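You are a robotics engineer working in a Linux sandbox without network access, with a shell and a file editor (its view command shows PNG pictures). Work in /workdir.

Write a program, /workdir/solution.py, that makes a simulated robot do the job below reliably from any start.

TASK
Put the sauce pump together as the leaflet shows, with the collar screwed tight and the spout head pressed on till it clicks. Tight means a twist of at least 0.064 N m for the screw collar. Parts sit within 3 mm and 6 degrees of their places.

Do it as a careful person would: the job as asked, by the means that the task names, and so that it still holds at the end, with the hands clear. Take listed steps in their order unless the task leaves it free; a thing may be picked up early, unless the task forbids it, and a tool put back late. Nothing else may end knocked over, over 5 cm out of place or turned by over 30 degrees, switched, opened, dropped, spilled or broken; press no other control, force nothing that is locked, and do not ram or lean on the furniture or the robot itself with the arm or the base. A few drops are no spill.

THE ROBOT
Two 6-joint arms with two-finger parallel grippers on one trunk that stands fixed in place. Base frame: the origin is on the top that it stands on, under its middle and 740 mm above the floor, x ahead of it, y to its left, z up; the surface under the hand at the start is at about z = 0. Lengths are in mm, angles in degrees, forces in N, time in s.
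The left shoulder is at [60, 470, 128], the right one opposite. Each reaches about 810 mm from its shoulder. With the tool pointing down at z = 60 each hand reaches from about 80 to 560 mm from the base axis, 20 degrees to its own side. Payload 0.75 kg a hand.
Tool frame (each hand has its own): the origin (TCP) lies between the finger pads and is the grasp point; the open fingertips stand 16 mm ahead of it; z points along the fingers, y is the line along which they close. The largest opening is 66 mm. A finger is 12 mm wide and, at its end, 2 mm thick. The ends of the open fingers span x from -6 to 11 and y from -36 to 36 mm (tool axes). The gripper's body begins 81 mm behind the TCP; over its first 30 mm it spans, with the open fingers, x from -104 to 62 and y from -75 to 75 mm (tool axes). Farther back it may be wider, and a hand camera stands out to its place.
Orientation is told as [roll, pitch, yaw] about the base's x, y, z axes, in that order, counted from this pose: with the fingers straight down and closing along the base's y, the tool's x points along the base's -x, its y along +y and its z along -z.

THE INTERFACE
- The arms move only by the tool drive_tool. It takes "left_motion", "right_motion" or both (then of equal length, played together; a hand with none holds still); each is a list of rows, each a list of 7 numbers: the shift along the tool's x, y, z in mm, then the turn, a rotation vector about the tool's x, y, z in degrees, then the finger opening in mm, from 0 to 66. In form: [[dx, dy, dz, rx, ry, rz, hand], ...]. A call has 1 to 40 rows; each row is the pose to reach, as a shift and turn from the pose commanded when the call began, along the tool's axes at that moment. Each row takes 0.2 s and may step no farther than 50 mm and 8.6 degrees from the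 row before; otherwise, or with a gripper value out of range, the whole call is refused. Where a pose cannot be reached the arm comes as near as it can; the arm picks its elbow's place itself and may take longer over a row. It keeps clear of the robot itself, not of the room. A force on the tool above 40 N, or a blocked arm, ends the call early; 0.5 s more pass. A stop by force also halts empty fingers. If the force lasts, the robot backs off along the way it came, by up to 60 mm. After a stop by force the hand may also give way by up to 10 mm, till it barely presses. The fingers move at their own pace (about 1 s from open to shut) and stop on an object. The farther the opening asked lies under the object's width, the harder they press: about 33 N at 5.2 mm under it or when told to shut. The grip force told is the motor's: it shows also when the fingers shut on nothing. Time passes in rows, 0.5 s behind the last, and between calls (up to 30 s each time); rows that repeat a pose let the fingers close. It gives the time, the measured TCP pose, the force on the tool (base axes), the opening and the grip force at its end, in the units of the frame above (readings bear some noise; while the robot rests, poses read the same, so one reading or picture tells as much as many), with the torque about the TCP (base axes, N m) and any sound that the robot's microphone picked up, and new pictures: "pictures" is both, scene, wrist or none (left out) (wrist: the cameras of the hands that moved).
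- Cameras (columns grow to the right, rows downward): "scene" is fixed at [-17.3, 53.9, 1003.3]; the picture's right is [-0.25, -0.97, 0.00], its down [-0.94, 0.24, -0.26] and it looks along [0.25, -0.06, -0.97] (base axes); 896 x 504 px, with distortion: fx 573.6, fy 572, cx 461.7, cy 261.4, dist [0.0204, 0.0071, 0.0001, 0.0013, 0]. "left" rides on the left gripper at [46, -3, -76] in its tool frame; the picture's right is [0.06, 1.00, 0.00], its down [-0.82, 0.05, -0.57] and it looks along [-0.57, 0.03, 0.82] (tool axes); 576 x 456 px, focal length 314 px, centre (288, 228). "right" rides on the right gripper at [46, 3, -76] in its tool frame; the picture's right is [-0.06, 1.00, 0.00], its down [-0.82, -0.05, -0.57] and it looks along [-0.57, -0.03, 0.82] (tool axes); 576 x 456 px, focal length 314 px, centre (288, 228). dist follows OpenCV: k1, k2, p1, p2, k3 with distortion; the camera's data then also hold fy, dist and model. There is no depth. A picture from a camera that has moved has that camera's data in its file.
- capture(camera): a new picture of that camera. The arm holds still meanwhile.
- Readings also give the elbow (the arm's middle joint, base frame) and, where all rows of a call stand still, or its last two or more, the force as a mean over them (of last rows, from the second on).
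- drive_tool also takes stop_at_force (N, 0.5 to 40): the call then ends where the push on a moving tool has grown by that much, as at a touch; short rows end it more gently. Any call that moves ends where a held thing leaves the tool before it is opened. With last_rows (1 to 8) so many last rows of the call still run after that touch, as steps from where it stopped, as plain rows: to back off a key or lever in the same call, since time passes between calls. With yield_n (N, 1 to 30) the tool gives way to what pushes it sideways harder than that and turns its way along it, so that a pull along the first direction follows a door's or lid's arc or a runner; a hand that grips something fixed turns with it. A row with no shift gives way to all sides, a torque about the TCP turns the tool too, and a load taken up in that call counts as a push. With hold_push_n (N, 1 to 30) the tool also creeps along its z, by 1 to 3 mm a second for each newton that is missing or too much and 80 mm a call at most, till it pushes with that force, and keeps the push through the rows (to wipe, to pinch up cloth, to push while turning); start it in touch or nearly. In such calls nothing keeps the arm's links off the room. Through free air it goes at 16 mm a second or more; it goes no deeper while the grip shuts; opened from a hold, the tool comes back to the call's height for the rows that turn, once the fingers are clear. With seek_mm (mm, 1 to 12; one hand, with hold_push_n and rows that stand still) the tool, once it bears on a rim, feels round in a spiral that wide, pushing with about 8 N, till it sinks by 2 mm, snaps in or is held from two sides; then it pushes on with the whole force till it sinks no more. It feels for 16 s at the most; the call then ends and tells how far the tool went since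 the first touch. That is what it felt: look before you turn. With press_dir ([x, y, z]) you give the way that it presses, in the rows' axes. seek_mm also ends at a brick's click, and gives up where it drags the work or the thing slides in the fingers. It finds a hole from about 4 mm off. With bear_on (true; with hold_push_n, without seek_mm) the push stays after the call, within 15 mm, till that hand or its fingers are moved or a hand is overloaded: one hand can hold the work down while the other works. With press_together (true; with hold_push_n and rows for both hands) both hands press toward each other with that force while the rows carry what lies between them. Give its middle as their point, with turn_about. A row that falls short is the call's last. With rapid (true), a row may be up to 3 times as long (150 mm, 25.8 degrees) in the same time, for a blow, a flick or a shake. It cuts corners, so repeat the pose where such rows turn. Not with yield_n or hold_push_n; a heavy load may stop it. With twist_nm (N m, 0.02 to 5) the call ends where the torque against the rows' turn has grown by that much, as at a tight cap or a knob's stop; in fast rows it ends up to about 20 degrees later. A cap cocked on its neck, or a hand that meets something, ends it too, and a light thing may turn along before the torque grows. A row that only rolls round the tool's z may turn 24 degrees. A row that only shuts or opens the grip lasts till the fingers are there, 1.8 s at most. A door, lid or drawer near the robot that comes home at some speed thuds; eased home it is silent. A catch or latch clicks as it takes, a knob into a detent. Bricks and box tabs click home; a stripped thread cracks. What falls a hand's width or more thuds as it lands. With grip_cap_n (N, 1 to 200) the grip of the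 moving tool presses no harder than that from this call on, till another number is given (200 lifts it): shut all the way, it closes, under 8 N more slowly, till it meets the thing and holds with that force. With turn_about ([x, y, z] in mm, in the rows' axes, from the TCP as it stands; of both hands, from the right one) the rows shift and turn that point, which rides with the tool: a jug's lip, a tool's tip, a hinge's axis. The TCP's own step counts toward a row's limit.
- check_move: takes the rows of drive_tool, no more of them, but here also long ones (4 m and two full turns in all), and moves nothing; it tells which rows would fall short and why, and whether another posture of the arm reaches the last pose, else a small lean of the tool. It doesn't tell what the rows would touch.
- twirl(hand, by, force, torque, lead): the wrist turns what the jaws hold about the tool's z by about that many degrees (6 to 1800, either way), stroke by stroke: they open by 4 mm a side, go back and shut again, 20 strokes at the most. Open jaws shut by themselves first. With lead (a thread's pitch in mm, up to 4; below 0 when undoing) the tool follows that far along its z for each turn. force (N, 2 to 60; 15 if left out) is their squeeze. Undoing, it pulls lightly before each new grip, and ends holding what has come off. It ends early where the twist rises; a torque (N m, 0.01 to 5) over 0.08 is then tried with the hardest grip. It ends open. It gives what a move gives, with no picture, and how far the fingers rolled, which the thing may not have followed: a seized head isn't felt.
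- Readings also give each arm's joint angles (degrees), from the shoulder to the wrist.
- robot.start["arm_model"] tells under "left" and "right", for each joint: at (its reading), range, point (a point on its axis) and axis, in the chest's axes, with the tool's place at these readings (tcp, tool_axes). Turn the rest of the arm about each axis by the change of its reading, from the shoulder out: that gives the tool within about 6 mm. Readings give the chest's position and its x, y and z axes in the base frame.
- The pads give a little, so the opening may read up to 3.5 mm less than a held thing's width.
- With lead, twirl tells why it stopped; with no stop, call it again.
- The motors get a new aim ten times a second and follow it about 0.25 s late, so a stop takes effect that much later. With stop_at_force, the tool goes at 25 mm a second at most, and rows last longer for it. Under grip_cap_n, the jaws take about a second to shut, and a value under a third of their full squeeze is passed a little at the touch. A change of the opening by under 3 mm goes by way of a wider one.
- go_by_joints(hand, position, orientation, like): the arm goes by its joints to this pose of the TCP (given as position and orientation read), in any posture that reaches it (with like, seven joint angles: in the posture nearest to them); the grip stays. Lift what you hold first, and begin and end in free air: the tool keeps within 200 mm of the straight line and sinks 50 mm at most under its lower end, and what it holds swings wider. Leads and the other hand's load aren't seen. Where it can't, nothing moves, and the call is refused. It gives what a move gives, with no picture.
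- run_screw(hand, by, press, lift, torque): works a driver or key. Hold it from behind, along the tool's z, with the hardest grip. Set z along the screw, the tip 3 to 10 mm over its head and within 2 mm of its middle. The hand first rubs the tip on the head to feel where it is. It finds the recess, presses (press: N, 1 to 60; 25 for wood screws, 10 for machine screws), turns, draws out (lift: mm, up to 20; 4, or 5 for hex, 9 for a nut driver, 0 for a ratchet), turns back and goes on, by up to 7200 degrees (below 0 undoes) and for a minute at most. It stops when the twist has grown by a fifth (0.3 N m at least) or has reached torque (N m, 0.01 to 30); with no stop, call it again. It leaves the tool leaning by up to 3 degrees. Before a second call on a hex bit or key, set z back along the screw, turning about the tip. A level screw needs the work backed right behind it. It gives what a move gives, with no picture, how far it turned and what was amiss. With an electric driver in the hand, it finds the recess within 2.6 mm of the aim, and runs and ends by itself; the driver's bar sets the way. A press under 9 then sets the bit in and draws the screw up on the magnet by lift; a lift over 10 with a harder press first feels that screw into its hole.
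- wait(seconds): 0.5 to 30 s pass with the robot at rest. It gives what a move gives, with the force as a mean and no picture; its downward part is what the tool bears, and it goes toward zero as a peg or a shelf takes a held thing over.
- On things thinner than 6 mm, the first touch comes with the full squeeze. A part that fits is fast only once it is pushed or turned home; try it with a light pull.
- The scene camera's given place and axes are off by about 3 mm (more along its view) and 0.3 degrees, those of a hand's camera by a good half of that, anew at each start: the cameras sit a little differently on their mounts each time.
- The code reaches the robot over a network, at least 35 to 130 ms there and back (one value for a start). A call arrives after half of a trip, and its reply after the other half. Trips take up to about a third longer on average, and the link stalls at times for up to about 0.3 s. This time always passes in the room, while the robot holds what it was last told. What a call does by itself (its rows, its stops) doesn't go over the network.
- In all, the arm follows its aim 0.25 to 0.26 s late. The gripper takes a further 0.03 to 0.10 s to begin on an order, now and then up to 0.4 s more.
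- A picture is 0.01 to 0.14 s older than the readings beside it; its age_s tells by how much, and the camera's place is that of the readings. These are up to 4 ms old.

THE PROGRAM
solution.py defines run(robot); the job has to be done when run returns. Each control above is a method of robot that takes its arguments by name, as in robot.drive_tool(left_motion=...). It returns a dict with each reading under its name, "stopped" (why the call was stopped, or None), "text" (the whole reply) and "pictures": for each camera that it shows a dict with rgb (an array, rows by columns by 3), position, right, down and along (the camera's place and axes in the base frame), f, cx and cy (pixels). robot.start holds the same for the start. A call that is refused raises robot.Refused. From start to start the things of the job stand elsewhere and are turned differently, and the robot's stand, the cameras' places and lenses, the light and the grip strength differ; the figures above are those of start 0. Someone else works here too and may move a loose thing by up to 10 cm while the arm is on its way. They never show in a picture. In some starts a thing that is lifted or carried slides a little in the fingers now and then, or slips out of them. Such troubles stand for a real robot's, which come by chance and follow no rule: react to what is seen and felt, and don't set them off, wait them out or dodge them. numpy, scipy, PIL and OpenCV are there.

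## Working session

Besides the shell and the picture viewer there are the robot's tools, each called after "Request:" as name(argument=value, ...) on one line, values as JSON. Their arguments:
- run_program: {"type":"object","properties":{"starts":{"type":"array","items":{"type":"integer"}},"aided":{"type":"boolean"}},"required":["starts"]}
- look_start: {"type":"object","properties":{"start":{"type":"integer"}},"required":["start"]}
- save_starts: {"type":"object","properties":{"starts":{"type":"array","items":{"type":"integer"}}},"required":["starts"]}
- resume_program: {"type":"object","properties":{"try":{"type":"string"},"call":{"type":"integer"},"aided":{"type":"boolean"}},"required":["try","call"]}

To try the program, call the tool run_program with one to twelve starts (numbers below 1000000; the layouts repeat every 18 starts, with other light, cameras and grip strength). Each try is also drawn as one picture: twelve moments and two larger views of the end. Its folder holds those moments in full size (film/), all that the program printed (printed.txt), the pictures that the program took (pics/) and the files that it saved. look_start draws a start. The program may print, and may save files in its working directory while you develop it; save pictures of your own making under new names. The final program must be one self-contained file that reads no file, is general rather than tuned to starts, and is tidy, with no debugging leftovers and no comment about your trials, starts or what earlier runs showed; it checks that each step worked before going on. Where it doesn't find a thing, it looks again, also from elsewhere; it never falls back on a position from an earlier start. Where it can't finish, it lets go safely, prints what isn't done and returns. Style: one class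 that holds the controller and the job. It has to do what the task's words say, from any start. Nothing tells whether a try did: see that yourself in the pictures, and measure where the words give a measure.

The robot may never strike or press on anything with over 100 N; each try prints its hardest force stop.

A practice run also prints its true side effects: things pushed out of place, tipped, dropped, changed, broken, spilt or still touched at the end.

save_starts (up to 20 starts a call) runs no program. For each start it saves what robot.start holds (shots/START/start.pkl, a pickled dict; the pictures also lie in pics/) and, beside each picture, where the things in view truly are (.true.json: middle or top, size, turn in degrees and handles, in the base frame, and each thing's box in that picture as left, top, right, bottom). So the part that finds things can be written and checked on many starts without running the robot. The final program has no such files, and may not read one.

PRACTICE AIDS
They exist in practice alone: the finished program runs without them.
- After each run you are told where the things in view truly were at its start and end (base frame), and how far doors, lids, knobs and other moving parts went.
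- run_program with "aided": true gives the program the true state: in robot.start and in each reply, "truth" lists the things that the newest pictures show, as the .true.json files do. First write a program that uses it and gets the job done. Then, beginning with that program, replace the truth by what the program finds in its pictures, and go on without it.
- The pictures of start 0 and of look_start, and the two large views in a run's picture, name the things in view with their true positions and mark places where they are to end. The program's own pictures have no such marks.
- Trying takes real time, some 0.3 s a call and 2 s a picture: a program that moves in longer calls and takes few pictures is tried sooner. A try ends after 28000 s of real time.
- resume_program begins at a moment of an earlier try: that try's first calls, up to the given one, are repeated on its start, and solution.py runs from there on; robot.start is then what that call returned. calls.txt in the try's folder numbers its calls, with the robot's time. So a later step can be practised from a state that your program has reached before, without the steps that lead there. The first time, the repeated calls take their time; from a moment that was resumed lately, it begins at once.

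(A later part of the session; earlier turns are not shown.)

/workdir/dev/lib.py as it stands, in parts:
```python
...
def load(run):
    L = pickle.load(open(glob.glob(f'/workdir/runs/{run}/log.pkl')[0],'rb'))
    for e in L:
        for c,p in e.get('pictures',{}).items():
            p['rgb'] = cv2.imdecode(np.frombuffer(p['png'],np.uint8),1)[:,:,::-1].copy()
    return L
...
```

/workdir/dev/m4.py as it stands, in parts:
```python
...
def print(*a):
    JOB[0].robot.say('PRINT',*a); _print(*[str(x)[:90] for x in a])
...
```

Request:
run_program(starts=[112,113,114,115,116,117,118,119,120,121,122,123])

```text
start 112: the program ran to its end; ended at 1034 s after 594 calls; force stops 0; side effects: none; picture: runs/034_start112/film.png
truly, at the start (base frame, mm): sauce jar middle [315.0, 164.0, 43.0], turned -180.0 degrees; pump lid middle [269.0, 340.0, 19.0], turned 2.0 degrees; pump barrel middle [385.0, 40.0, 51.0], turned -68.0 degrees; valve ball middle [441.0, 11.0, 8.0], turned 176.0 degrees; pump spring middle [70.0, -73.0, 18.0], turned -112.0 degrees; plunger middle [485.0, -207.0, 43.0], turned -73.0 degrees; screw collar middle [290.0, 69.0, 9.0], turned -177.0 degrees; spout head middle [86.0, -227.0, 17.0], turned -5.0 degrees; green parts tray middle [300.0, -120.0, 8.0], turned -90.0 degrees; green lid tray middle [269.0, 340.0, 5.0], turned -88.0 degrees; sauce pump leaflet middle [600.0, 100.0, 133.0], turned -90.0 degrees; glass cloth middle [578.0, -256.0, 27.0], its own corners [[540.0, -300.0, 1.0], [548.0, -385.0, 6.0], [612.0, -285.0, 1.0], [522.0, -140.0, 11.0]], 17% lying open; teal t-shirt middle [381.0, 583.0, 44.0], its own corners (two of the hem, then the upper outer ends) [[288.0, 575.0, 3.0], [392.0, 601.0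, 2.0], [301.0, 454.0, 12.0], [313.0, 642.0, 1.0]], the middle of its top edge [492.0, 551.0, 5.0], 12% lying open
truly, at the end (base frame, mm): sauce jar middle [316.0, 165.0, 43.0], turned 179.0 degrees; pump lid middle [317.0, 165.0, 92.0], turned -1.0 degrees; pump barrel middle [317.0, 165.0, 75.0], turned -5.0 degrees; plunger middle [317.0, 164.0, 131.0], turned 47.0 degrees; screw collar middle [317.0, 165.0, 122.0], turned 175.0 degrees; spout head middle [316.0, 192.0, 176.0], turned 180.0 degrees; teal t-shirt middle [381.0, 583.0, 44.0], its own corners (two of the hem, then the upper outer ends) [[288.0, 575.0, 3.0], [392.0, 601.0, 2.0], [301.0, 454.0, 12.0], [313.0, 642.0, 1.0]], the middle of its top edge [492.0, 551.0, 5.0], 12% lying open; green lid tray middle [269.0, 340.0, 5.0], turned -88.0 degrees; glass cloth middle [578.0, -256.0, 27.0], its own corners [[540.0, -300.0, 1.0], [548.0, -385.0, 6.0], [612.0, -285.0, 1.0], [522.0, -140.0, 11.0]], 17% lying open; green parts tray middle [300.0, -120.0, 8.0], turned -90.0 degrees
Setback: the head wasn't where it had been.
Setback: the head didn't sit in its place.
The pump is put together.

start 113: the program ran to its end; ended at 1057 s after 598 calls; force stops 0; side effects: none; picture: runs/034_start113/film.png
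truly, at the start (base frame, mm): sauce jar middle [292.0, 97.0, 43.0], turned 7.0 degrees; pump lid middle [273.0, 322.0, 19.0], turned 1.0 degrees; pump barrel middle [457.0, -120.0, 51.0], turned 19.0 degrees; valve ball middle [114.0, -221.0, 8.0], turned -177.0 degrees; pump spring middle [395.0, -139.0, 22.0], turned 116.0 degrees; plunger middle [430.0, 56.0, 43.0], turned -103.0 degrees; screw collar middle [442.0, -258.0, 9.0], turned 53.0 degrees; spout head middle [220.0, -80.0, 21.0], turned -178.0 degrees; sauce pump leaflet middle [600.0, 100.0, 133.0], turned -90.0 degrees; green parts tray middle [300.0, -120.0, 8.0], turned -90.0 degrees; green lid tray middle [273.0, 322.0, 5.0], turned -89.0 degrees; glass cloth middle [577.0, -257.0, 27.0], its own corners [[539.0, -300.0, 1.0], [548.0, -386.0, 6.0], [612.0, -285.0, 1.0], [522.0, -140.0, 11.0]], 17% lying open
truly, at the end (base frame, mm): sauce jar middle [293.0, 93.0, 43.0], turned 4.0 degrees; pump lid middle [294.0, 93.0, 92.0], turned 3.0 degrees; pump barrel middle [294.0, 93.0, 75.0], turned 0.0 degrees; plunger middle [293.0, 93.0, 131.0], turned -161.0 degrees; screw collar middle [294.0, 93.0, 122.0], turned 0.0 degrees; spout head middle [295.0, 66.0, 176.0], turned 4.0 degrees; teal t-shirt middle [382.0, 583.0, 44.0], its own corners (two of the hem, then the upper outer ends) [[288.0, 575.0, 3.0], [392.0, 601.0, 2.0], [301.0, 454.0, 12.0], [313.0, 642.0, 1.0]], the middle of its top edge [492.0, 551.0, 5.0], 12% lying open; green lid tray middle [273.0, 322.0, 5.0], turned -89.0 degrees; glass cloth middle [577.0, -257.0, 27.0], its own corners [[539.0, -300.0, 1.0], [548.0, -386.0, 6.0], [612.0, -285.0, 1.0], [522.0, -140.0, 11.0]], 17% lying open; green parts tray middle [300.0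, -120.0, 8.0], turned -90.0 degrees
The pump is put together.

start 114: the program ran to its end; ended at 979 s after 566 calls; force stops 0; side effects: none; picture: runs/034_start114/film.png
truly, at the start (base frame, mm): sauce jar middle [366.0, 140.0, 43.0], turned -175.0 degrees; pump lid middle [291.0, 324.0, 19.0], turned 172.0 degrees; pump barrel middle [478.0, -222.0, 51.0], turned 112.0 degrees; valve ball middle [362.0, -204.0, 18.0], turned -176.0 degrees; pump spring middle [121.0, 127.0, 18.0], turned 18.0 degrees; plunger middle [211.0, 146.0, 43.0], turned -89.0 degrees; screw collar middle [385.0, 5.0, 9.0], turned -52.0 degrees; spout head middle [114.0, -172.0, 17.0], turned -6.0 degrees; green parts tray middle [300.0, -120.0, 8.0], turned -90.0 degrees; green lid tray middle [315.0, 327.0, 5.0], turned -89.0 degrees; sauce pump leaflet middle [600.0, 100.0, 133.0], turned -90.0 degrees; glass cloth middle [578.0, -256.0, 27.0], its own corners [[540.0, -300.0, 1.0], [548.0, -385.0, 6.0], [612.0, -285.0, 1.0], [522.0, -140.0, 11.0]], 17% lying open
truly, at the end (base frame, mm): sauce jar middle [367.0, 139.0, 43.0], turned -175.0 degrees; pump lid middle [367.0, 139.0, 92.0], turned -176.0 degrees; pump barrel middle [367.0, 139.0, 75.0], turned -179.0 degrees; plunger middle [367.0, 139.0, 131.0], turned -150.0 degrees; screw collar middle [367.0, 139.0, 122.0], turned 14.0 degrees; spout head middle [366.0, 166.0, 176.0], turned -176.0 degrees; teal t-shirt middle [382.0, 583.0, 44.0], its own corners (two of the hem, then the upper outer ends) [[288.0, 575.0, 3.0], [392.0, 601.0, 2.0], [301.0, 454.0, 12.0], [313.0, 642.0, 1.0]], the middle of its top edge [492.0, 551.0, 5.0], 12% lying open; green lid tray middle [315.0,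 327.0, 5.0], turned -89.0 degrees; glass cloth middle [578.0, -256.0, 27.0], its own corners [[540.0, -300.0, 1.0], [548.0, -385.0, 6.0], [612.0, -285.0, 1.0], [522.0, -140.0, 11.0]], 17% lying open; green parts tray middle [300.0, -120.0, 8.0], turned -90.0 degrees
The pump is put together.

start 115: the program ran to its end; ended at 1112 s after 619 calls; force stops 0; side effects: none; picture: runs/034_start115/film.png
truly, at the start (base frame, mm): sauce jar middle [274.0, 117.0, 43.0], turned 88.0 degrees; pump lid middle [320.0, 327.0, 19.0], turned -4.0 degrees; pump barrel middle [127.0, -217.0, 51.0], turned -83.0 degrees; valve ball middle [376.0, 200.0, 8.0], turned -116.0 degrees; pump spring middle [280.0, -273.0, 18.0], turned 48.0 degrees; plunger middle [424.0, 115.0, 43.0], turned -136.0 degrees; screw collar middle [303.0, -64.0, 13.0], turned -86.0 degrees; spout head middle [400.0, -270.0, 17.0], turned 80.0 degrees; green parts tray middle [300.0, -120.0, 8.0], turned -90.0 degrees; sauce pump leaflet middle [614.0, 105.0, 133.0], turned -90.0 degrees; glass cloth middle [578.0, -256.0, 27.0], its own corners [[540.0, -300.0, 1.0], [548.0, -385.0, 6.0], [612.0, -285.0, 1.0], [522.0, -140.0, 11.0]], 17% lying open; green lid tray middle [320.0, 327.0, 5.0], turned -94.0 degrees
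truly, at the end (base frame, mm): sauce jar middle [274.0, 117.0, 43.0], turned 87.0 degrees; pump lid middle [274.0, 116.0, 92.0], turned -93.0 degrees; pump barrel middle [274.0, 116.0, 75.0], turned 174.0 degrees; plunger middle [274.0, 115.0, 131.0], turned -172.0 degrees; screw collar middle [274.0, 116.0, 122.0], turned 178.0 degrees; spout head middle [301.0, 114.0, 176.0], turned 87.0 degrees; teal t-shirt middle [382.0, 583.0, 44.0], its own corners (two of the hem, then the upper outer ends) [[288.0, 575.0, 3.0], [392.0, 601.0, 2.0], [301.0, 454.0, 12.0], [313.0, 642.0, 1.0]], the middle of its top edge [492.0, 551.0, 5.0], 12% lying open; green lid tray middle [320.0, 327.0, 5.0], turned -94.0 degrees; detergent capsule middle [121.0, -722.0, 296.0], turned 180.0 degrees; glass cloth middle [578.0, -256.0, 27.0], its own corners [[540.0, -300.0, 1.0], [548.0, -385.0, 6.0], [612.0, -285.0, 1.0], [522.0, -140.0, 11.0]], 17% lying open; green parts tray middle [300.0, -120.0, 8.0], turned -90.0 degrees
Setback: stopped in row 6 (right hand): the held thing left the tool; the commanded pose is now the measured one.
The pump is put together.

start 116: the program ran to its end; ended at 1001 s after 582 calls; force stops 0; side effects: none; picture: runs/034_start116/film.png
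truly, at the start (base frame, mm): sauce jar middle [348.0, 77.0, 43.0], turned 161.0 degrees; pump lid middle [322.0, 320.0, 19.0], turned -2.0 degrees; pump barrel middle [313.0, -132.0, 55.0], turned -57.0 degrees; valve ball middle [246.0, 241.0, 18.0], turned -80.0 degrees; pump spring middle [83.0, -73.0, 18.0], turned -18.0 degrees; plunger middle [323.0, -268.0, 43.0], turned -174.0 degrees; screw collar middle [493.0, -170.0, 9.0], turned -103.0 degrees; spout head middle [159.0, -202.0, 17.0], turned -179.0 degrees; green parts tray middle [300.0, -120.0, 8.0], turned -90.0 degrees; green lid tray middle [322.0, 320.0, 5.0], turned -92.0 degrees; sauce pump leaflet middle [600.0, 100.0, 133.0], turned -90.0 degrees; glass cloth middle [577.0, -257.0, 27.0], its own corners [[539.0, -300.0, 1.0], [548.0, -386.0, 6.0], [612.0, -285.0, 1.0], [522.0, -140.0, 11.0]], 17% lying open
truly, at the end (base frame, mm): sauce jar middle [348.0, 77.0, 43.0], turned 161.0 degrees; pump lid middle [349.0, 77.0, 92.0], turned -19.0 degrees; pump barrel middle [349.0, 77.0, 75.0], turned -113.0 degrees; plunger middle [348.0, 77.0, 131.0], turned 163.0 degrees; screw collar middle [349.0, 77.0, 122.0], turned -136.0 degrees; spout head middle [358.0, 102.0, 176.0], turned 161.0 degrees; teal t-shirt middle [382.0, 583.0, 44.0], its own corners (two of the hem, then the upper outer ends) [[288.0, 575.0, 3.0], [392.0, 601.0, 2.0], [301.0, 454.0, 12.0], [313.0, 642.0, 1.0]], the middle of its top edge [492.0, 551.0, 5.0], 12% lying open; green lid tray middle [322.0, 320.0, 5.0], turned -92.0 degrees; detergent capsule middle [121.0, -722.0, 296.0], turned 180.0 degrees; glass cloth middle [577.0, -257.0, 27.0], its own corners [[539.0, -300.0, 1.0], [548.0, -386.0, 6.0], [612.0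, -285.0, 1.0], [522.0, -140.0, 11.0]], 17% lying open; green parts tray middle [300.0, -120.0, 8.0], turned -90.0 degrees; box of nitrile gloves middle [480.0, -800.0, 241.0], turned 90.0 degrees; detergent capsule middle [-33.0, -722.0, 296.0], turned -179.0 degrees
The pump is put together.

start 117: the program ran to its end; ended at 1085 s after 572 calls; force stops 0; side effects: none; picture: runs/034_start117/film.png
truly, at the start (base frame, mm): sauce jar middle [317.0, 17.0, 43.0], turned 138.0 degrees; pump lid middle [227.0, 232.0, 19.0], turned 3.0 degrees; pump barrel middle [361.0, -181.0, 55.0], turned -131.0 degrees; valve ball middle [144.0, -137.0, 18.0], turned 37.0 degrees; pump spring middle [242.0, -121.0, 18.0], turned -119.0 degrees; plunger middle [178.0, -261.0, 47.0], turned -144.0 degrees; screw collar middle [68.0, -328.0, 9.0], turned 146.0 degrees; spout head middle [359.0, -327.0, 17.0], turned -174.0 degrees; teal t-shirt middle [332.0, 483.0, 44.0], its own corners (two of the hem, then the upper outer ends) [[238.0, 475.0, 3.0], [342.0, 501.0, 2.0], [251.0, 354.0, 12.0], [263.0, 542.0, 1.0]], the middle of its top edge [442.0, 451.0, 5.0], 12% lying open; glass cloth middle [527.0, -357.0, 27.0], its own corners [[489.0, -400.0, 1.0], [498.0, -486.0, 6.0], [562.0, -385.0, 1.0], [472.0, -240.0, 11.0]], 17% lying open; green parts tray middle [250.0, -220.0, 8.0], turned -90.0 degrees; green lid tray middle [227.0, 232.0, 5.0], turned -87.0 degrees
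truly, at the end (base frame, mm): sauce jar middle [312.0, 17.0, 43.0], turned 137.0 degrees; pump lid middle [312.0, 18.0, 92.0], turned -43.0 degrees; pump barrel middle [312.0, 18.0, 75.0], turned -137.0 degrees; plunger middle [312.0, 18.0, 131.0], turned 140.0 degrees; screw collar middle [312.0, 18.0, 122.0], turned 162.0 degrees; spout head middle [330.0, 38.0, 177.0], turned 137.0 degrees; teal t-shirt middle [332.0, 483.0, 44.0], its own corners (two of the hem, then the upper outer ends) [[238.0, 475.0, 3.0], [342.0, 501.0, 2.0], [251.0, 354.0, 12.0], [263.0, 542.0, 1.0]], the middle of its top edge [442.0, 451.0, 5.0], 12% lying open; glass cloth middle [527.0, -357.0, 27.0], its own corners [[489.0, -400.0, 1.0], [498.0, -486.0, 6.0], [562.0, -385.0, 1.0], [472.0, -240.0, 11.0]], 17% lying open; green parts tray middle [250.0, -221.0, 8.0], turned -90.0 degrees; green lid tray middle [227.0, 232.0, 5.0], turned -87.0 degrees; detergent capsule middle [71.0, -822.0, 296.0], turned 180.0 degrees
Setback: stopped in row 5 (left hand): the held thing left the tool; the commanded pose is now the measured one.
The pump is put together.

start 118: the program ran to its end; ended at 1231 s after 654 calls; force stops 0; side effects: none; picture: runs/034_start118/film.png
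truly, at the start (base frame, mm): sauce jar middle [245.0, 110.0, 43.0], turned 97.0 degrees; pump lid middle [313.0, 327.0, 19.0], turned -6.0 degrees; pump barrel middle [447.0, 52.0, 51.0], turned 102.0 degrees; valve ball middle [391.0, 6.0, 8.0], turned -111.0 degrees; pump spring middle [451.0, -252.0, 18.0], turned -158.0 degrees; plunger middle [407.0, -101.0, 47.0], turned -77.0 degrees; screw collar middle [331.0, -88.0, 13.0], turned -27.0 degrees; spout head middle [135.0, -136.0, 17.0], turned 143.0 degrees; green parts tray middle [306.0, -124.0, 8.0], turned -89.0 degrees; sauce pump leaflet middle [609.0, 102.0, 133.0], turned -89.0 degrees; green lid tray middle [313.0, 327.0, 5.0], turned -96.0 degrees; glass cloth middle [577.0, -257.0, 27.0], its own corners [[539.0, -300.0, 1.0], [548.0, -386.0, 6.0], [612.0, -285.0, 1.0], [522.0, -140.0, 11.0]], 17% lying open
truly, at the end (base frame, mm): sauce jar middle [245.0, 110.0, 43.0], turned 97.0 degrees; pump lid middle [245.0, 110.0, 92.0], turned -84.0 degrees; pump barrel middle [245.0, 110.0, 75.0], turned 93.0 degrees; plunger middle [246.0, 110.0, 131.0], turned -104.0 degrees; screw collar middle [245.0, 110.0, 122.0], turned -113.0 degrees; spout head middle [273.0, 113.0, 176.0], turned 96.0 degrees; teal t-shirt middle [382.0, 583.0, 44.0], its own corners (two of the hem, then the upper outer ends) [[288.0, 575.0, 3.0], [392.0, 601.0, 2.0], [301.0, 454.0, 12.0], [313.0, 642.0, 1.0]], the middle of its top edge [492.0, 551.0, 5.0], 12% lying open; green lid tray middle [313.0, 327.0, 5.0], turned -96.0 degrees; detergent capsule middle [121.0, -722.0, 296.0], turned 180.0 degrees; glass cloth middle [577.0, -257.0, 27.0], its own corners [[539.0, -300.0, 1.0], [548.0, -386.0, 6.0], [612.0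, -285.0, 1.0], [522.0, -140.0, 11.0]], 17% lying open; box of nitrile gloves middle [480.0, -800.0, 241.0], turned 90.0 degrees; green parts tray middle [306.0, -124.0, 8.0], turned -89.0 degrees; detergent capsule middle [-33.0, -722.0, 296.0], turned -179.0 degrees
Setback: stopped in row 18 (left hand): the held thing left the tool; the commanded pose is now the measured one.
The pump is put together.

start 119: the program ran to its end; ended at 1570 s after 1039 calls; force stops 0; side effects: none; picture: runs/034_start119/film.png
truly, at the start (base frame, mm): sauce jar middle [191.0, 65.0, 43.0], turned -87.0 degrees; pump lid middle [220.0, 286.0, 19.0], turned 4.0 degrees; pump barrel middle [347.0, -239.0, 51.0], turned -32.0 degrees; valve ball middle [263.0, -146.0, 12.0], turned -179.0 degrees; pump spring middle [75.0, -284.0, 18.0], turned 3.0 degrees; plunger middle [196.0, -71.0, 43.0], turned 178.0 degrees; screw collar middle [166.0, -180.0, 13.0], turned 74.0 degrees; spout head middle [279.0, -339.0, 17.0], turned 28.0 degrees; teal t-shirt middle [282.0, 533.0, 44.0], its own corners (two of the hem, then the upper outer ends) [[188.0, 525.0, 3.0], [292.0, 551.0, 2.0], [201.0, 404.0, 12.0], [213.0, 592.0, 1.0]], the middle of its top edge [392.0, 501.0, 5.0], 12% lying open; green lid tray middle [220.0, 286.0, 5.0], turned -86.0 degrees; glass cloth middle [478.0, -306.0, 27.0], its own corners [[440.0, -350.0, 1.0], [448.0, -436.0, 6.0], [512.0, -335.0, 1.0], [422.0, -190.0, 11.0]], 17% lying open; green parts tray middle [200.0, -170.0, 8.0], turned -90.0 degrees; sauce pump leaflet middle [500.0, 50.0, 133.0], turned -90.0 degrees
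truly, at the end (base frame, mm): sauce jar middle [193.0, 62.0, 43.0], turned -89.0 degrees; pump lid middle [193.0, 62.0, 92.0], turned -89.0 degrees; pump barrel middle [193.0, 62.0, 75.0], turned -3.0 degrees; plunger middle [193.0, 63.0, 131.0], turned -155.0 degrees; screw collar middle [193.0, 62.0, 122.0], turned -17.0 degrees; spout head middle [166.0, 62.0, 176.0], turned -89.0 degrees; teal t-shirt middle [282.0, 533.0, 44.0], its own corners (two of the hem, then the upper outer ends) [[188.0, 525.0, 3.0], [292.0, 551.0, 2.0], [201.0, 404.0, 12.0], [213.0, 592.0, 1.0]], the middle of its top edge [392.0, 501.0, 5.0], 12% lying open; green lid tray middle [220.0, 286.0, 5.0], turned -86.0 degrees; glass cloth middle [478.0, -306.0, 27.0], its own corners [[440.0, -350.0, 1.0], [448.0, -436.0, 6.0], [512.0, -335.0, 1.0], [422.0, -190.0, 11.0]], 17% lying open; green parts tray middle [200.0, -170.0, 8.0], turned -90.0 degrees; box of nitrile gloves middle [380.0, -850.0, 241.0], turned 90.0 degrees; detergent capsule middle [21.0, -772.0, 296.0], turned 180.0 degrees
Setback: the barrel didn't sit in its place.
Setback: the barrel didn't go into its place.
The pump is put together.

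start 120: the program ran to its end; ended at 1051 s after 568 calls; force stops 0; side effects: none; picture: runs/034_start120/film.png
truly, at the start (base frame, mm): sauce jar middle [202.0, 99.0, 43.0], turned -52.0 degrees; pump lid middle [175.0, 315.0, 19.0], turned 3.0 degrees; pump barrel middle [54.0, -248.0, 51.0], turned 98.0 degrees; valve ball middle [345.0, 163.0, 8.0], turned 112.0 degrees; pump spring middle [366.0, -95.0, 18.0], turned -166.0 degrees; plunger middle [345.0, -43.0, 43.0], turned 169.0 degrees; screw collar middle [229.0, -250.0, 9.0], turned -54.0 degrees; spout head middle [186.0, -84.0, 21.0], turned -120.0 degrees; teal t-shirt middle [282.0, 583.0, 44.0], its own corners (two of the hem, then the upper outer ends) [[188.0, 575.0, 3.0], [292.0, 601.0, 2.0], [201.0, 454.0, 12.0], [213.0, 642.0, 1.0]], the middle of its top edge [392.0, 551.0, 5.0], 12% lying open; glass cloth middle [477.0, -257.0, 27.0], its own corners [[439.0, -300.0, 1.0], [448.0, -386.0, 6.0], [512.0, -285.0, 1.0], [422.0, -140.0, 11.0]], 17% lying open; green lid tray middle [175.0, 315.0, 5.0], turned -87.0 degrees; green parts tray middle [200.0, -120.0, 8.0], turned -90.0 degrees; sauce pump leaflet middle [509.0, 134.0, 133.0], turned -92.0 degrees
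truly, at the end (base frame, mm): sauce jar middle [202.0, 99.0, 43.0], turned -52.0 degrees; pump lid middle [201.0, 100.0, 92.0], turned -52.0 degrees; pump barrel middle [201.0, 100.0, 75.0], turned 35.0 degrees; plunger middle [202.0, 99.0, 131.0], turned 153.0 degrees; screw collar middle [201.0, 100.0, 122.0], turned -57.0 degrees; spout head middle [180.0, 83.0, 176.0], turned -52.0 degrees; teal t-shirt middle [282.0, 583.0, 44.0], its own corners (two of the hem, then the upper outer ends) [[188.0, 575.0, 3.0], [292.0, 601.0, 2.0], [201.0, 454.0, 12.0], [213.0, 642.0, 1.0]], the middle of its top edge [392.0, 551.0, 5.0], 12% lying open; green lid tray middle [175.0, 315.0, 5.0], turned -87.0 degrees; glass cloth middle [477.0, -257.0, 27.0], its own corners [[439.0, -300.0, 1.0], [448.0, -386.0, 6.0], [512.0, -285.0, 1.0], [422.0, -140.0, 11.0]], 17% lying open; box of nitrile gloves middle [380.0, -800.0, 241.0], turned 90.0 degrees; sauce pump leaflet middle [509.0, 134.0, 133.0], turned -92.0 degrees; green parts tray middle [200.0, -120.0, 8.0], turned -90.0 degrees
Setback: the head didn't sit in its place.
The pump is put together.

start 121: the program ran to its end; ended at 1120 s after 593 calls; force stops 0; side effects: none; picture: runs/034_start121/film.png
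truly, at the start (base frame, mm): sauce jar middle [237.0, 98.0, 43.0], turned -96.0 degrees; pump lid middle [246.0, 338.0, 19.0], turned 0.0 degrees; pump barrel middle [374.0, 28.0, 51.0], turned -120.0 degrees; valve ball middle [87.0, -164.0, 8.0], turned 30.0 degrees; pump spring middle [310.0, -52.0, 22.0], turned 176.0 degrees; plunger middle [385.0, 192.0, 43.0], turned 80.0 degrees; screw collar middle [230.0, -313.0, 9.0], turned -161.0 degrees; spout head middle [224.0, -275.0, 17.0], turned 80.0 degrees; green parts tray middle [250.0, -120.0, 8.0], turned -90.0 degrees; sauce pump leaflet middle [549.0, 119.0, 133.0], turned -89.0 degrees; glass cloth middle [527.0, -257.0, 27.0], its own corners [[489.0, -300.0, 1.0], [498.0, -386.0, 6.0], [562.0, -285.0, 1.0], [472.0, -140.0, 11.0]], 17% lying open; green lid tray middle [246.0, 338.0, 5.0], turned -90.0 degrees
truly, at the end (base frame, mm): sauce jar middle [238.0, 97.0, 43.0], turned -97.0 degrees; pump lid middle [238.0, 96.0, 92.0], turned -98.0 degrees; pump barrel middle [238.0, 96.0, 75.0], turned 169.0 degrees; plunger middle [238.0, 96.0, 131.0], turned 28.0 degrees; screw collar middle [238.0, 96.0, 122.0], turned 77.0 degrees; spout head middle [211.0, 100.0, 177.0], turned -98.0 degrees; teal t-shirt middle [332.0, 583.0, 44.0], its own corners (two of the hem, then the upper outer ends) [[238.0, 575.0, 3.0], [342.0, 601.0, 2.0], [251.0, 454.0, 12.0], [263.0, 642.0, 1.0]], the middle of its top edge [442.0, 551.0, 5.0], 12% lying open; green lid tray middle [246.0, 338.0, 5.0], turned -90.0 degrees; glass cloth middle [527.0, -257.0, 27.0], its own corners [[489.0, -300.0, 1.0], [498.0, -386.0, 6.0], [562.0, -285.0, 1.0], [472.0, -140.0, 11.0]], 17% lying open; box of nitrile gloves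 middle [430.0, -800.0, 241.0], turned 90.0 degrees; green parts tray middle [250.0, -120.0, 8.0], turned -90.0 degrees; sauce pump leaflet middle [549.0, 119.0, 133.0], turned -89.0 degrees
Setback: stopped in row 8 (left hand): the held thing left the tool; the commanded pose is now the measured one.
Setback: the head wasn't where it had been.
The pump is put together.

start 122: the program ran to its end; ended at 1105 s after 599 calls; force stops 0; side effects: none; picture: runs/034_start122/film.png
truly, at the start (base frame, mm): sauce jar middle [259.0, 101.0, 43.0], turned 85.0 degrees; pump lid middle [268.0, 337.0, 19.0], turned -3.0 degrees; pump barrel middle [440.0, 41.0, 51.0], turned 27.0 degrees; valve ball middle [349.0, -144.0, 12.0], turned -173.0 degrees; pump spring middle [409.0, -59.0, 22.0], turned 32.0 degrees; plunger middle [222.0, -169.0, 47.0], turned -79.0 degrees; screw collar middle [258.0, -232.0, 9.0], turned 95.0 degrees; spout head middle [437.0, -166.0, 21.0], turned 67.0 degrees; green parts tray middle [300.0, -120.0, 8.0], turned -90.0 degrees; sauce pump leaflet middle [600.0, 100.0, 133.0], turned -90.0 degrees; green lid tray middle [268.0, 337.0, 5.0], turned -93.0 degrees; glass cloth middle [578.0, -256.0, 27.0], its own corners [[540.0, -300.0, 1.0], [548.0, -385.0, 6.0], [612.0, -285.0, 1.0], [522.0, -140.0, 11.0]], 17% lying open
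truly, at the end (base frame, mm): sauce jar middle [262.0, 97.0, 43.0], turned 84.0 degrees; pump lid middle [263.0, 96.0, 92.0], turned -97.0 degrees; pump barrel middle [263.0, 96.0, 75.0], turned -10.0 degrees; plunger middle [263.0, 96.0, 131.0], turned -149.0 degrees; screw collar middle [263.0, 96.0, 122.0], turned 85.0 degrees; spout head middle [290.0, 93.0, 176.0], turned 83.0 degrees; green lid tray middle [268.0, 337.0, 5.0], turned -93.0 degrees; teal t-shirt middle [382.0, 583.0, 44.0], its own corners (two of the hem, then the upper outer ends) [[288.0, 575.0, 3.0], [392.0, 601.0, 2.0], [301.0, 454.0, 12.0], [313.0, 642.0, 1.0]], the middle of its top edge [492.0, 551.0, 5.0], 12% lying open; detergent capsule middle [121.0, -722.0, 296.0], turned 180.0 degrees; box of nitrile gloves middle [480.0, -800.0, 241.0], turned 90.0 degrees; glass cloth middle [578.0, -256.0, 27.0], its own corners [[540.0, -300.0, 1.0], [548.0, -385.0, 6.0], [612.0, -285.0, 1.0], [522.0, -140.0, 11.0]], 17% lying open; green parts tray middle [300.0, -120.0, 8.0], turned -90.0 degrees; detergent capsule middle [-33.0, -722.0, 296.0], turned -179.0 degrees
The pump is put together.

start 123: the program ran to its end; ended at 1074 s after 592 calls; force stops 0; side effects: none; picture: runs/034_start123/film.png
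truly, at the start (base frame, mm): sauce jar middle [182.0, 89.0, 43.0], turned -86.0 degrees; pump lid middle [166.0, 296.0, 19.0], turned -3.0 degrees; pump barrel middle [100.0, -274.0, 51.0], turned -62.0 degrees; valve ball middle [372.0, -177.0, 8.0], turned 85.0 degrees; pump spring middle [303.0, -82.0, 22.0], turned -151.0 degrees; plunger middle [185.0, -266.0, 43.0], turned 164.0 degrees; screw collar middle [288.0, 101.0, 9.0], turned 18.0 degrees; spout head middle [269.0, -272.0, 17.0], turned -27.0 degrees; sauce pump leaflet middle [507.0, 114.0, 133.0], turned -89.0 degrees; green parts tray middle [200.0, -120.0, 8.0], turned -90.0 degrees; glass cloth middle [478.0, -256.0, 27.0], its own corners [[440.0, -300.0, 1.0], [448.0, -386.0, 6.0], [512.0, -285.0, 1.0], [422.0, -140.0, 11.0]], 17% lying open; green lid tray middle [200.0, 320.0, 5.0], turned -90.0 degrees
truly, at the end (base frame, mm): sauce jar middle [182.0, 90.0, 43.0], turned -86.0 degrees; pump lid middle [182.0, 91.0, 92.0], turned -87.0 degrees; pump barrel middle [182.0, 91.0, 75.0], turned 90.0 degrees; plunger middle [182.0, 90.0, 131.0], turned 108.0 degrees; screw collar middle [182.0, 91.0, 122.0], turned 42.0 degrees; spout head middle [155.0, 89.0, 176.0], turned -87.0 degrees; teal t-shirt middle [282.0, 583.0, 44.0], its own corners (two of the hem, then the upper outer ends) [[188.0, 575.0, 3.0], [292.0, 601.0, 2.0], [201.0, 454.0, 12.0], [213.0, 642.0, 1.0]], the middle of its top edge [392.0, 551.0, 5.0], 12% lying open; green lid tray middle [200.0, 320.0, 5.0], turned -90.0 degrees; glass cloth middle [478.0, -256.0, 27.0], its own corners [[440.0, -300.0, 1.0], [448.0, -386.0, 6.0], [512.0, -285.0, 1.0], [422.0, -140.0, 11.0]], 17% lying open; sauce pump leaflet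 middle [507.0, 114.0, 133.0], turned -89.0 degrees; green parts tray middle [200.0, -120.0, 8.0], turned -90.0 degrees
The pump is put together.
```

```bash
cd /workdir; ls runs/034_start112 runs/034_start112/film; cat runs/034_start112/printed.txt; ls runs/034_start112/pics | grep png | tr '\n' ' '; cat runs/034_start112/pics/004_left.json | head -50
```

```text
runs/034_start112:
calls.txt
film
film.png
pics
printed.txt
solution.py

runs/034_start112/film:
00_0s.png
01_40s.png
02_68s.png
03_125s.png
04_179s.png
05_256s.png
06_317s.png
07_440s.png
08_610s.png
09_799s.png
10_890s.png
11_1034s.png
Setback: the head wasn't where it had been.
Setback: the head didn't sit in its place.
The pump is put together.
000_left.png 000_right.png 000_scene.png 004_left.png 007_left.png 009_left.png 012_left.png 014_left.png 017_left.png 020_left.png 023_left.png 025_left.png 029_right.png 032_right.png 034_right.png 037_right.png 040_right.png 043_right.png 045_right.png 048_right.png 051_right.png 054_scene.png 057_left.png 060_left.png 064_left.png 067_left.png 071_left.png 073_left.png 099_left.png 102_left.png 105_left.png 107_left.png 110_left.png 113_left.png 118_left.png 121_left.png 125_left.png 128_left.png 197_left.png 199_left.png 202_left.png 205_left.png 208_left.png 211_left.png 216_left.png 218_left.png 230_left.png 232_left.png 234_left.png 237_left.png 255_left.png 259_left.png 261_left.png 285_left.png 289_left.png 292_right.png 295_right.png 298_right.png 302_right.png 306_right.png 317_right.png 321_left.png 324_left.png 327_left.png 330_left.png 335_left.png 337_left.png 371_left.png 373_left.png 377_right.png 379_right.png 383_right.png 386_right.png 390_right.png 403_right.png 406_left.png 409_left.png 412_left.png 416_left.png 420_left.png 422_left.png 472_left.png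 533_left.png 535_left.png 538_right.png 543_right.png 545_right.png 547_right.png 549_right.png 551_right.png 554_right.png 557_right.png 560_right.png 572_right.png 575_left.png 578_left.png 582_left.png 585_left.png 589_left.png 591_left.png 618_left.png 620_left.png 624_left.png 627_left.png 629_left.png 631_left.png 636_left.png 643_left.png 645_left.png {"position": [246.9, 306.1, 303.7], "right": [0.2694, 0.9629, 0.0165], "down": [0.9446, -0.2675, 0.1901], "along": [0.1875, -0.0357, -0.9816], "f": 314.3, "cx": 288.0, "cy": 228.0, "age_s": 0.019}
```

View /workdir/runs/034_start119/film.png

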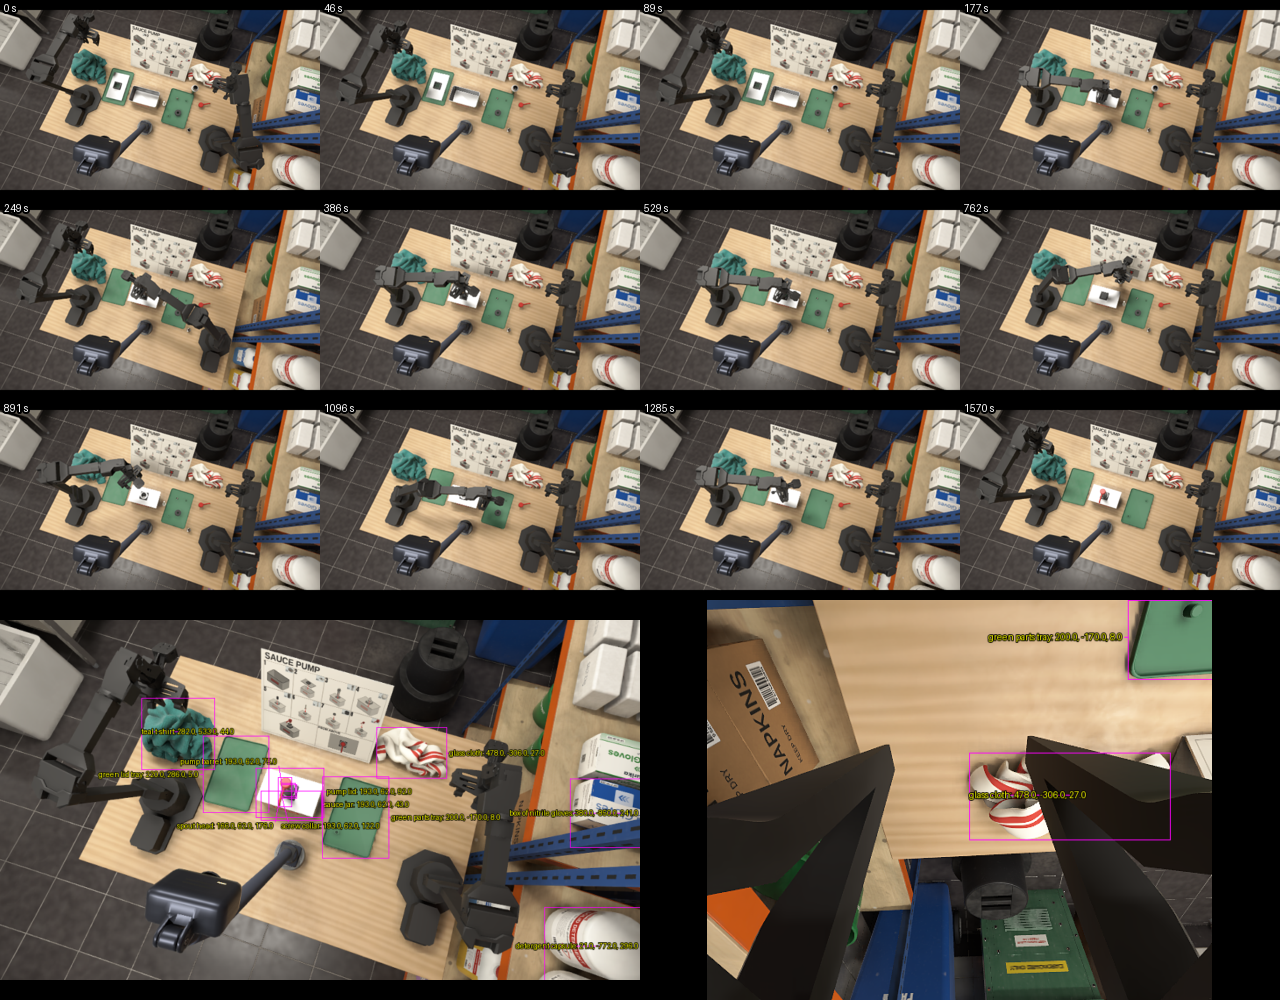

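```bash
cd /workdir; cat > dev/verify.py <<'E'
import sys,glob,json,os,numpy as np,cv2
run=sys.argv[1]; P=eval(sys.argv[2]); tiles=[]
for s,xy in P.items():
    D=f'runs/{run}_start{s}/pics/'; fs=[f for f in sorted(glob.glob(D+'*.png'),key=lambda f:int(os.path.basename(f).split('_')[0])) if 'scene' not in f]
    J=[json.load(open(f[:-4]+'.json')) for f in fs]
    def crop(k,pt,half):
        j=J[k]; d=np.array(pt)-j['position']; z=d@j['along']; u,v=d@j['right']/z*j['f']+288,d@j['down']/z*j['f']+228
        im=cv2.getRectSubPix(cv2.imread(fs[k]),(2*half,2*half),(float(u),float(v))); im=cv2.resize(im,(200,200),interpolation=cv2.INTER_CUBIC)
        cv2.putText(im,f'{s} {os.path.basename(fs[k])[:-4]}',(2,12),0,.42,(0,0,255),1); return im
    pk=[k for k,j in enumerate(J) if k>20 and np.linalg.norm(np.array(j['position'][:2])-xy)<25 and abs(j['position'][2]-251)<14 and k+1<len(J) and abs(J[k+1]['position'][2]-251)+np.linalg.norm(np.array(J[k+1]['position'][:2])-xy)>0]
    pk=[k for k in pk if k-1 in pk]
    print(s,[os.path.basename(fs[k]) for k in pk])
    row=[crop(k,[*xy,120],60) for k in (pk[0],pk[1] if len(pk)>1 else pk[0])]
    row.append(crop(len(fs)-1,[*xy,140],150)); tiles.append(np.hstack(row))
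while len(tiles)%2: tiles.append(0*tiles[0])
cv2.imwrite('view/a.png',np.vstack([np.hstack(tiles[k:k+2]) for k in range(0,len(tiles),2)]))
E
python dev/verify.py 034 "{112:(317,165),113:(294,93),114:(367,139),115:(274,116),116:(349,77),117:(312,18),118:(245,110),119:(193,62),120:(201,100),121:(238,96),122:(263,96),123:(182,91)}"
```

```text
112 ['232_left.png', '289_left.png']
113 ['291_left.png', '388_left.png']
114 ['291_left.png', '347_left.png']
115 ['269_left.png', '282_left.png', '284_left.png', '380_left.png']
116 ['257_left.png', '312_left.png']
117 ['246_right.png', '310_right.png']
118 ['271_left.png', '378_left.png']
119 ['750_right.png', '805_right.png']
120 ['264_left.png', '326_right.png']
121 ['258_left.png', '334_left.png']
122 ['233_left.png', '335_left.png']
123 ['268_right.png', '326_left.png']
```

View /workdir/view/a.png

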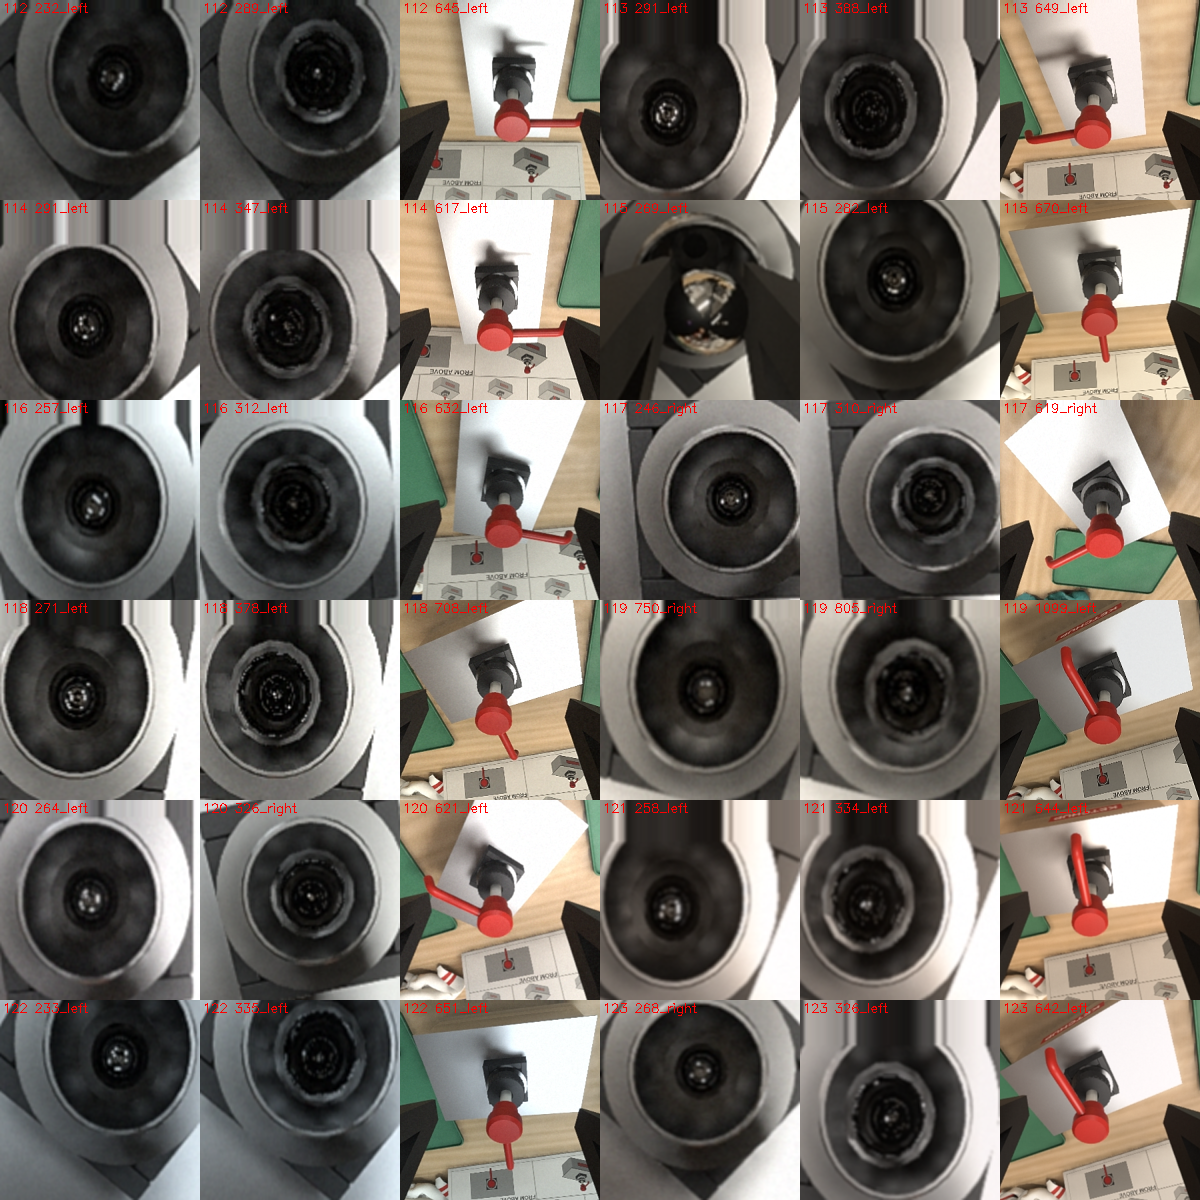

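Request:
save_starts(starts=[112,119,120])

```text
shots/112: start.pkl, pics/000_scene.true.json, pics/000_right.true.json, pics/000_left.true.json
shots/119: start.pkl, pics/000_scene.true.json, pics/000_right.true.json, pics/000_left.true.json
shots/120: start.pkl, pics/000_scene.true.json, pics/000_right.true.json, pics/000_left.true.json
```

```bash
cd /workdir; cat > dev/sheet.py <<'E'
import sys,glob,os,cv2,numpy as np
# contact sheet: run, first, last [, width]
run,a,b=sys.argv[1],int(sys.argv[2]),int(sys.argv[3]); w=int(sys.argv[4]) if len(sys.argv)>4 else 240
fs=sorted([f for f in glob.glob(f'/workdir/runs/{run}/pics/*.png') if a<=int(os.path.basename(f).split('_')[0])<=b],key=lambda f:int(os.path.basename(f).split('_')[0]))
T=[]
for f in fs:
    im=cv2.resize(cv2.imread(f),(w,w*456//576),interpolation=cv2.INTER_AREA); cv2.putText(im,os.path.basename(f)[:-4],(2,12),0,.45,(0,0,255),1); T.append(im)
n=1440//w
while len(T)%n: T.append(0*T[0])
cv2.imwrite('/workdir/view/a.png',np.vstack([np.hstack(T[k:k+n]) for k in range(0,len(T),n)])); print(len(fs))
E
python dev/sheet.py 034_start115 380 380 480; cp view/a.png view/b.png; python dev/sheet.py 034_start119 100 720 200
```

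```text
1
49
```

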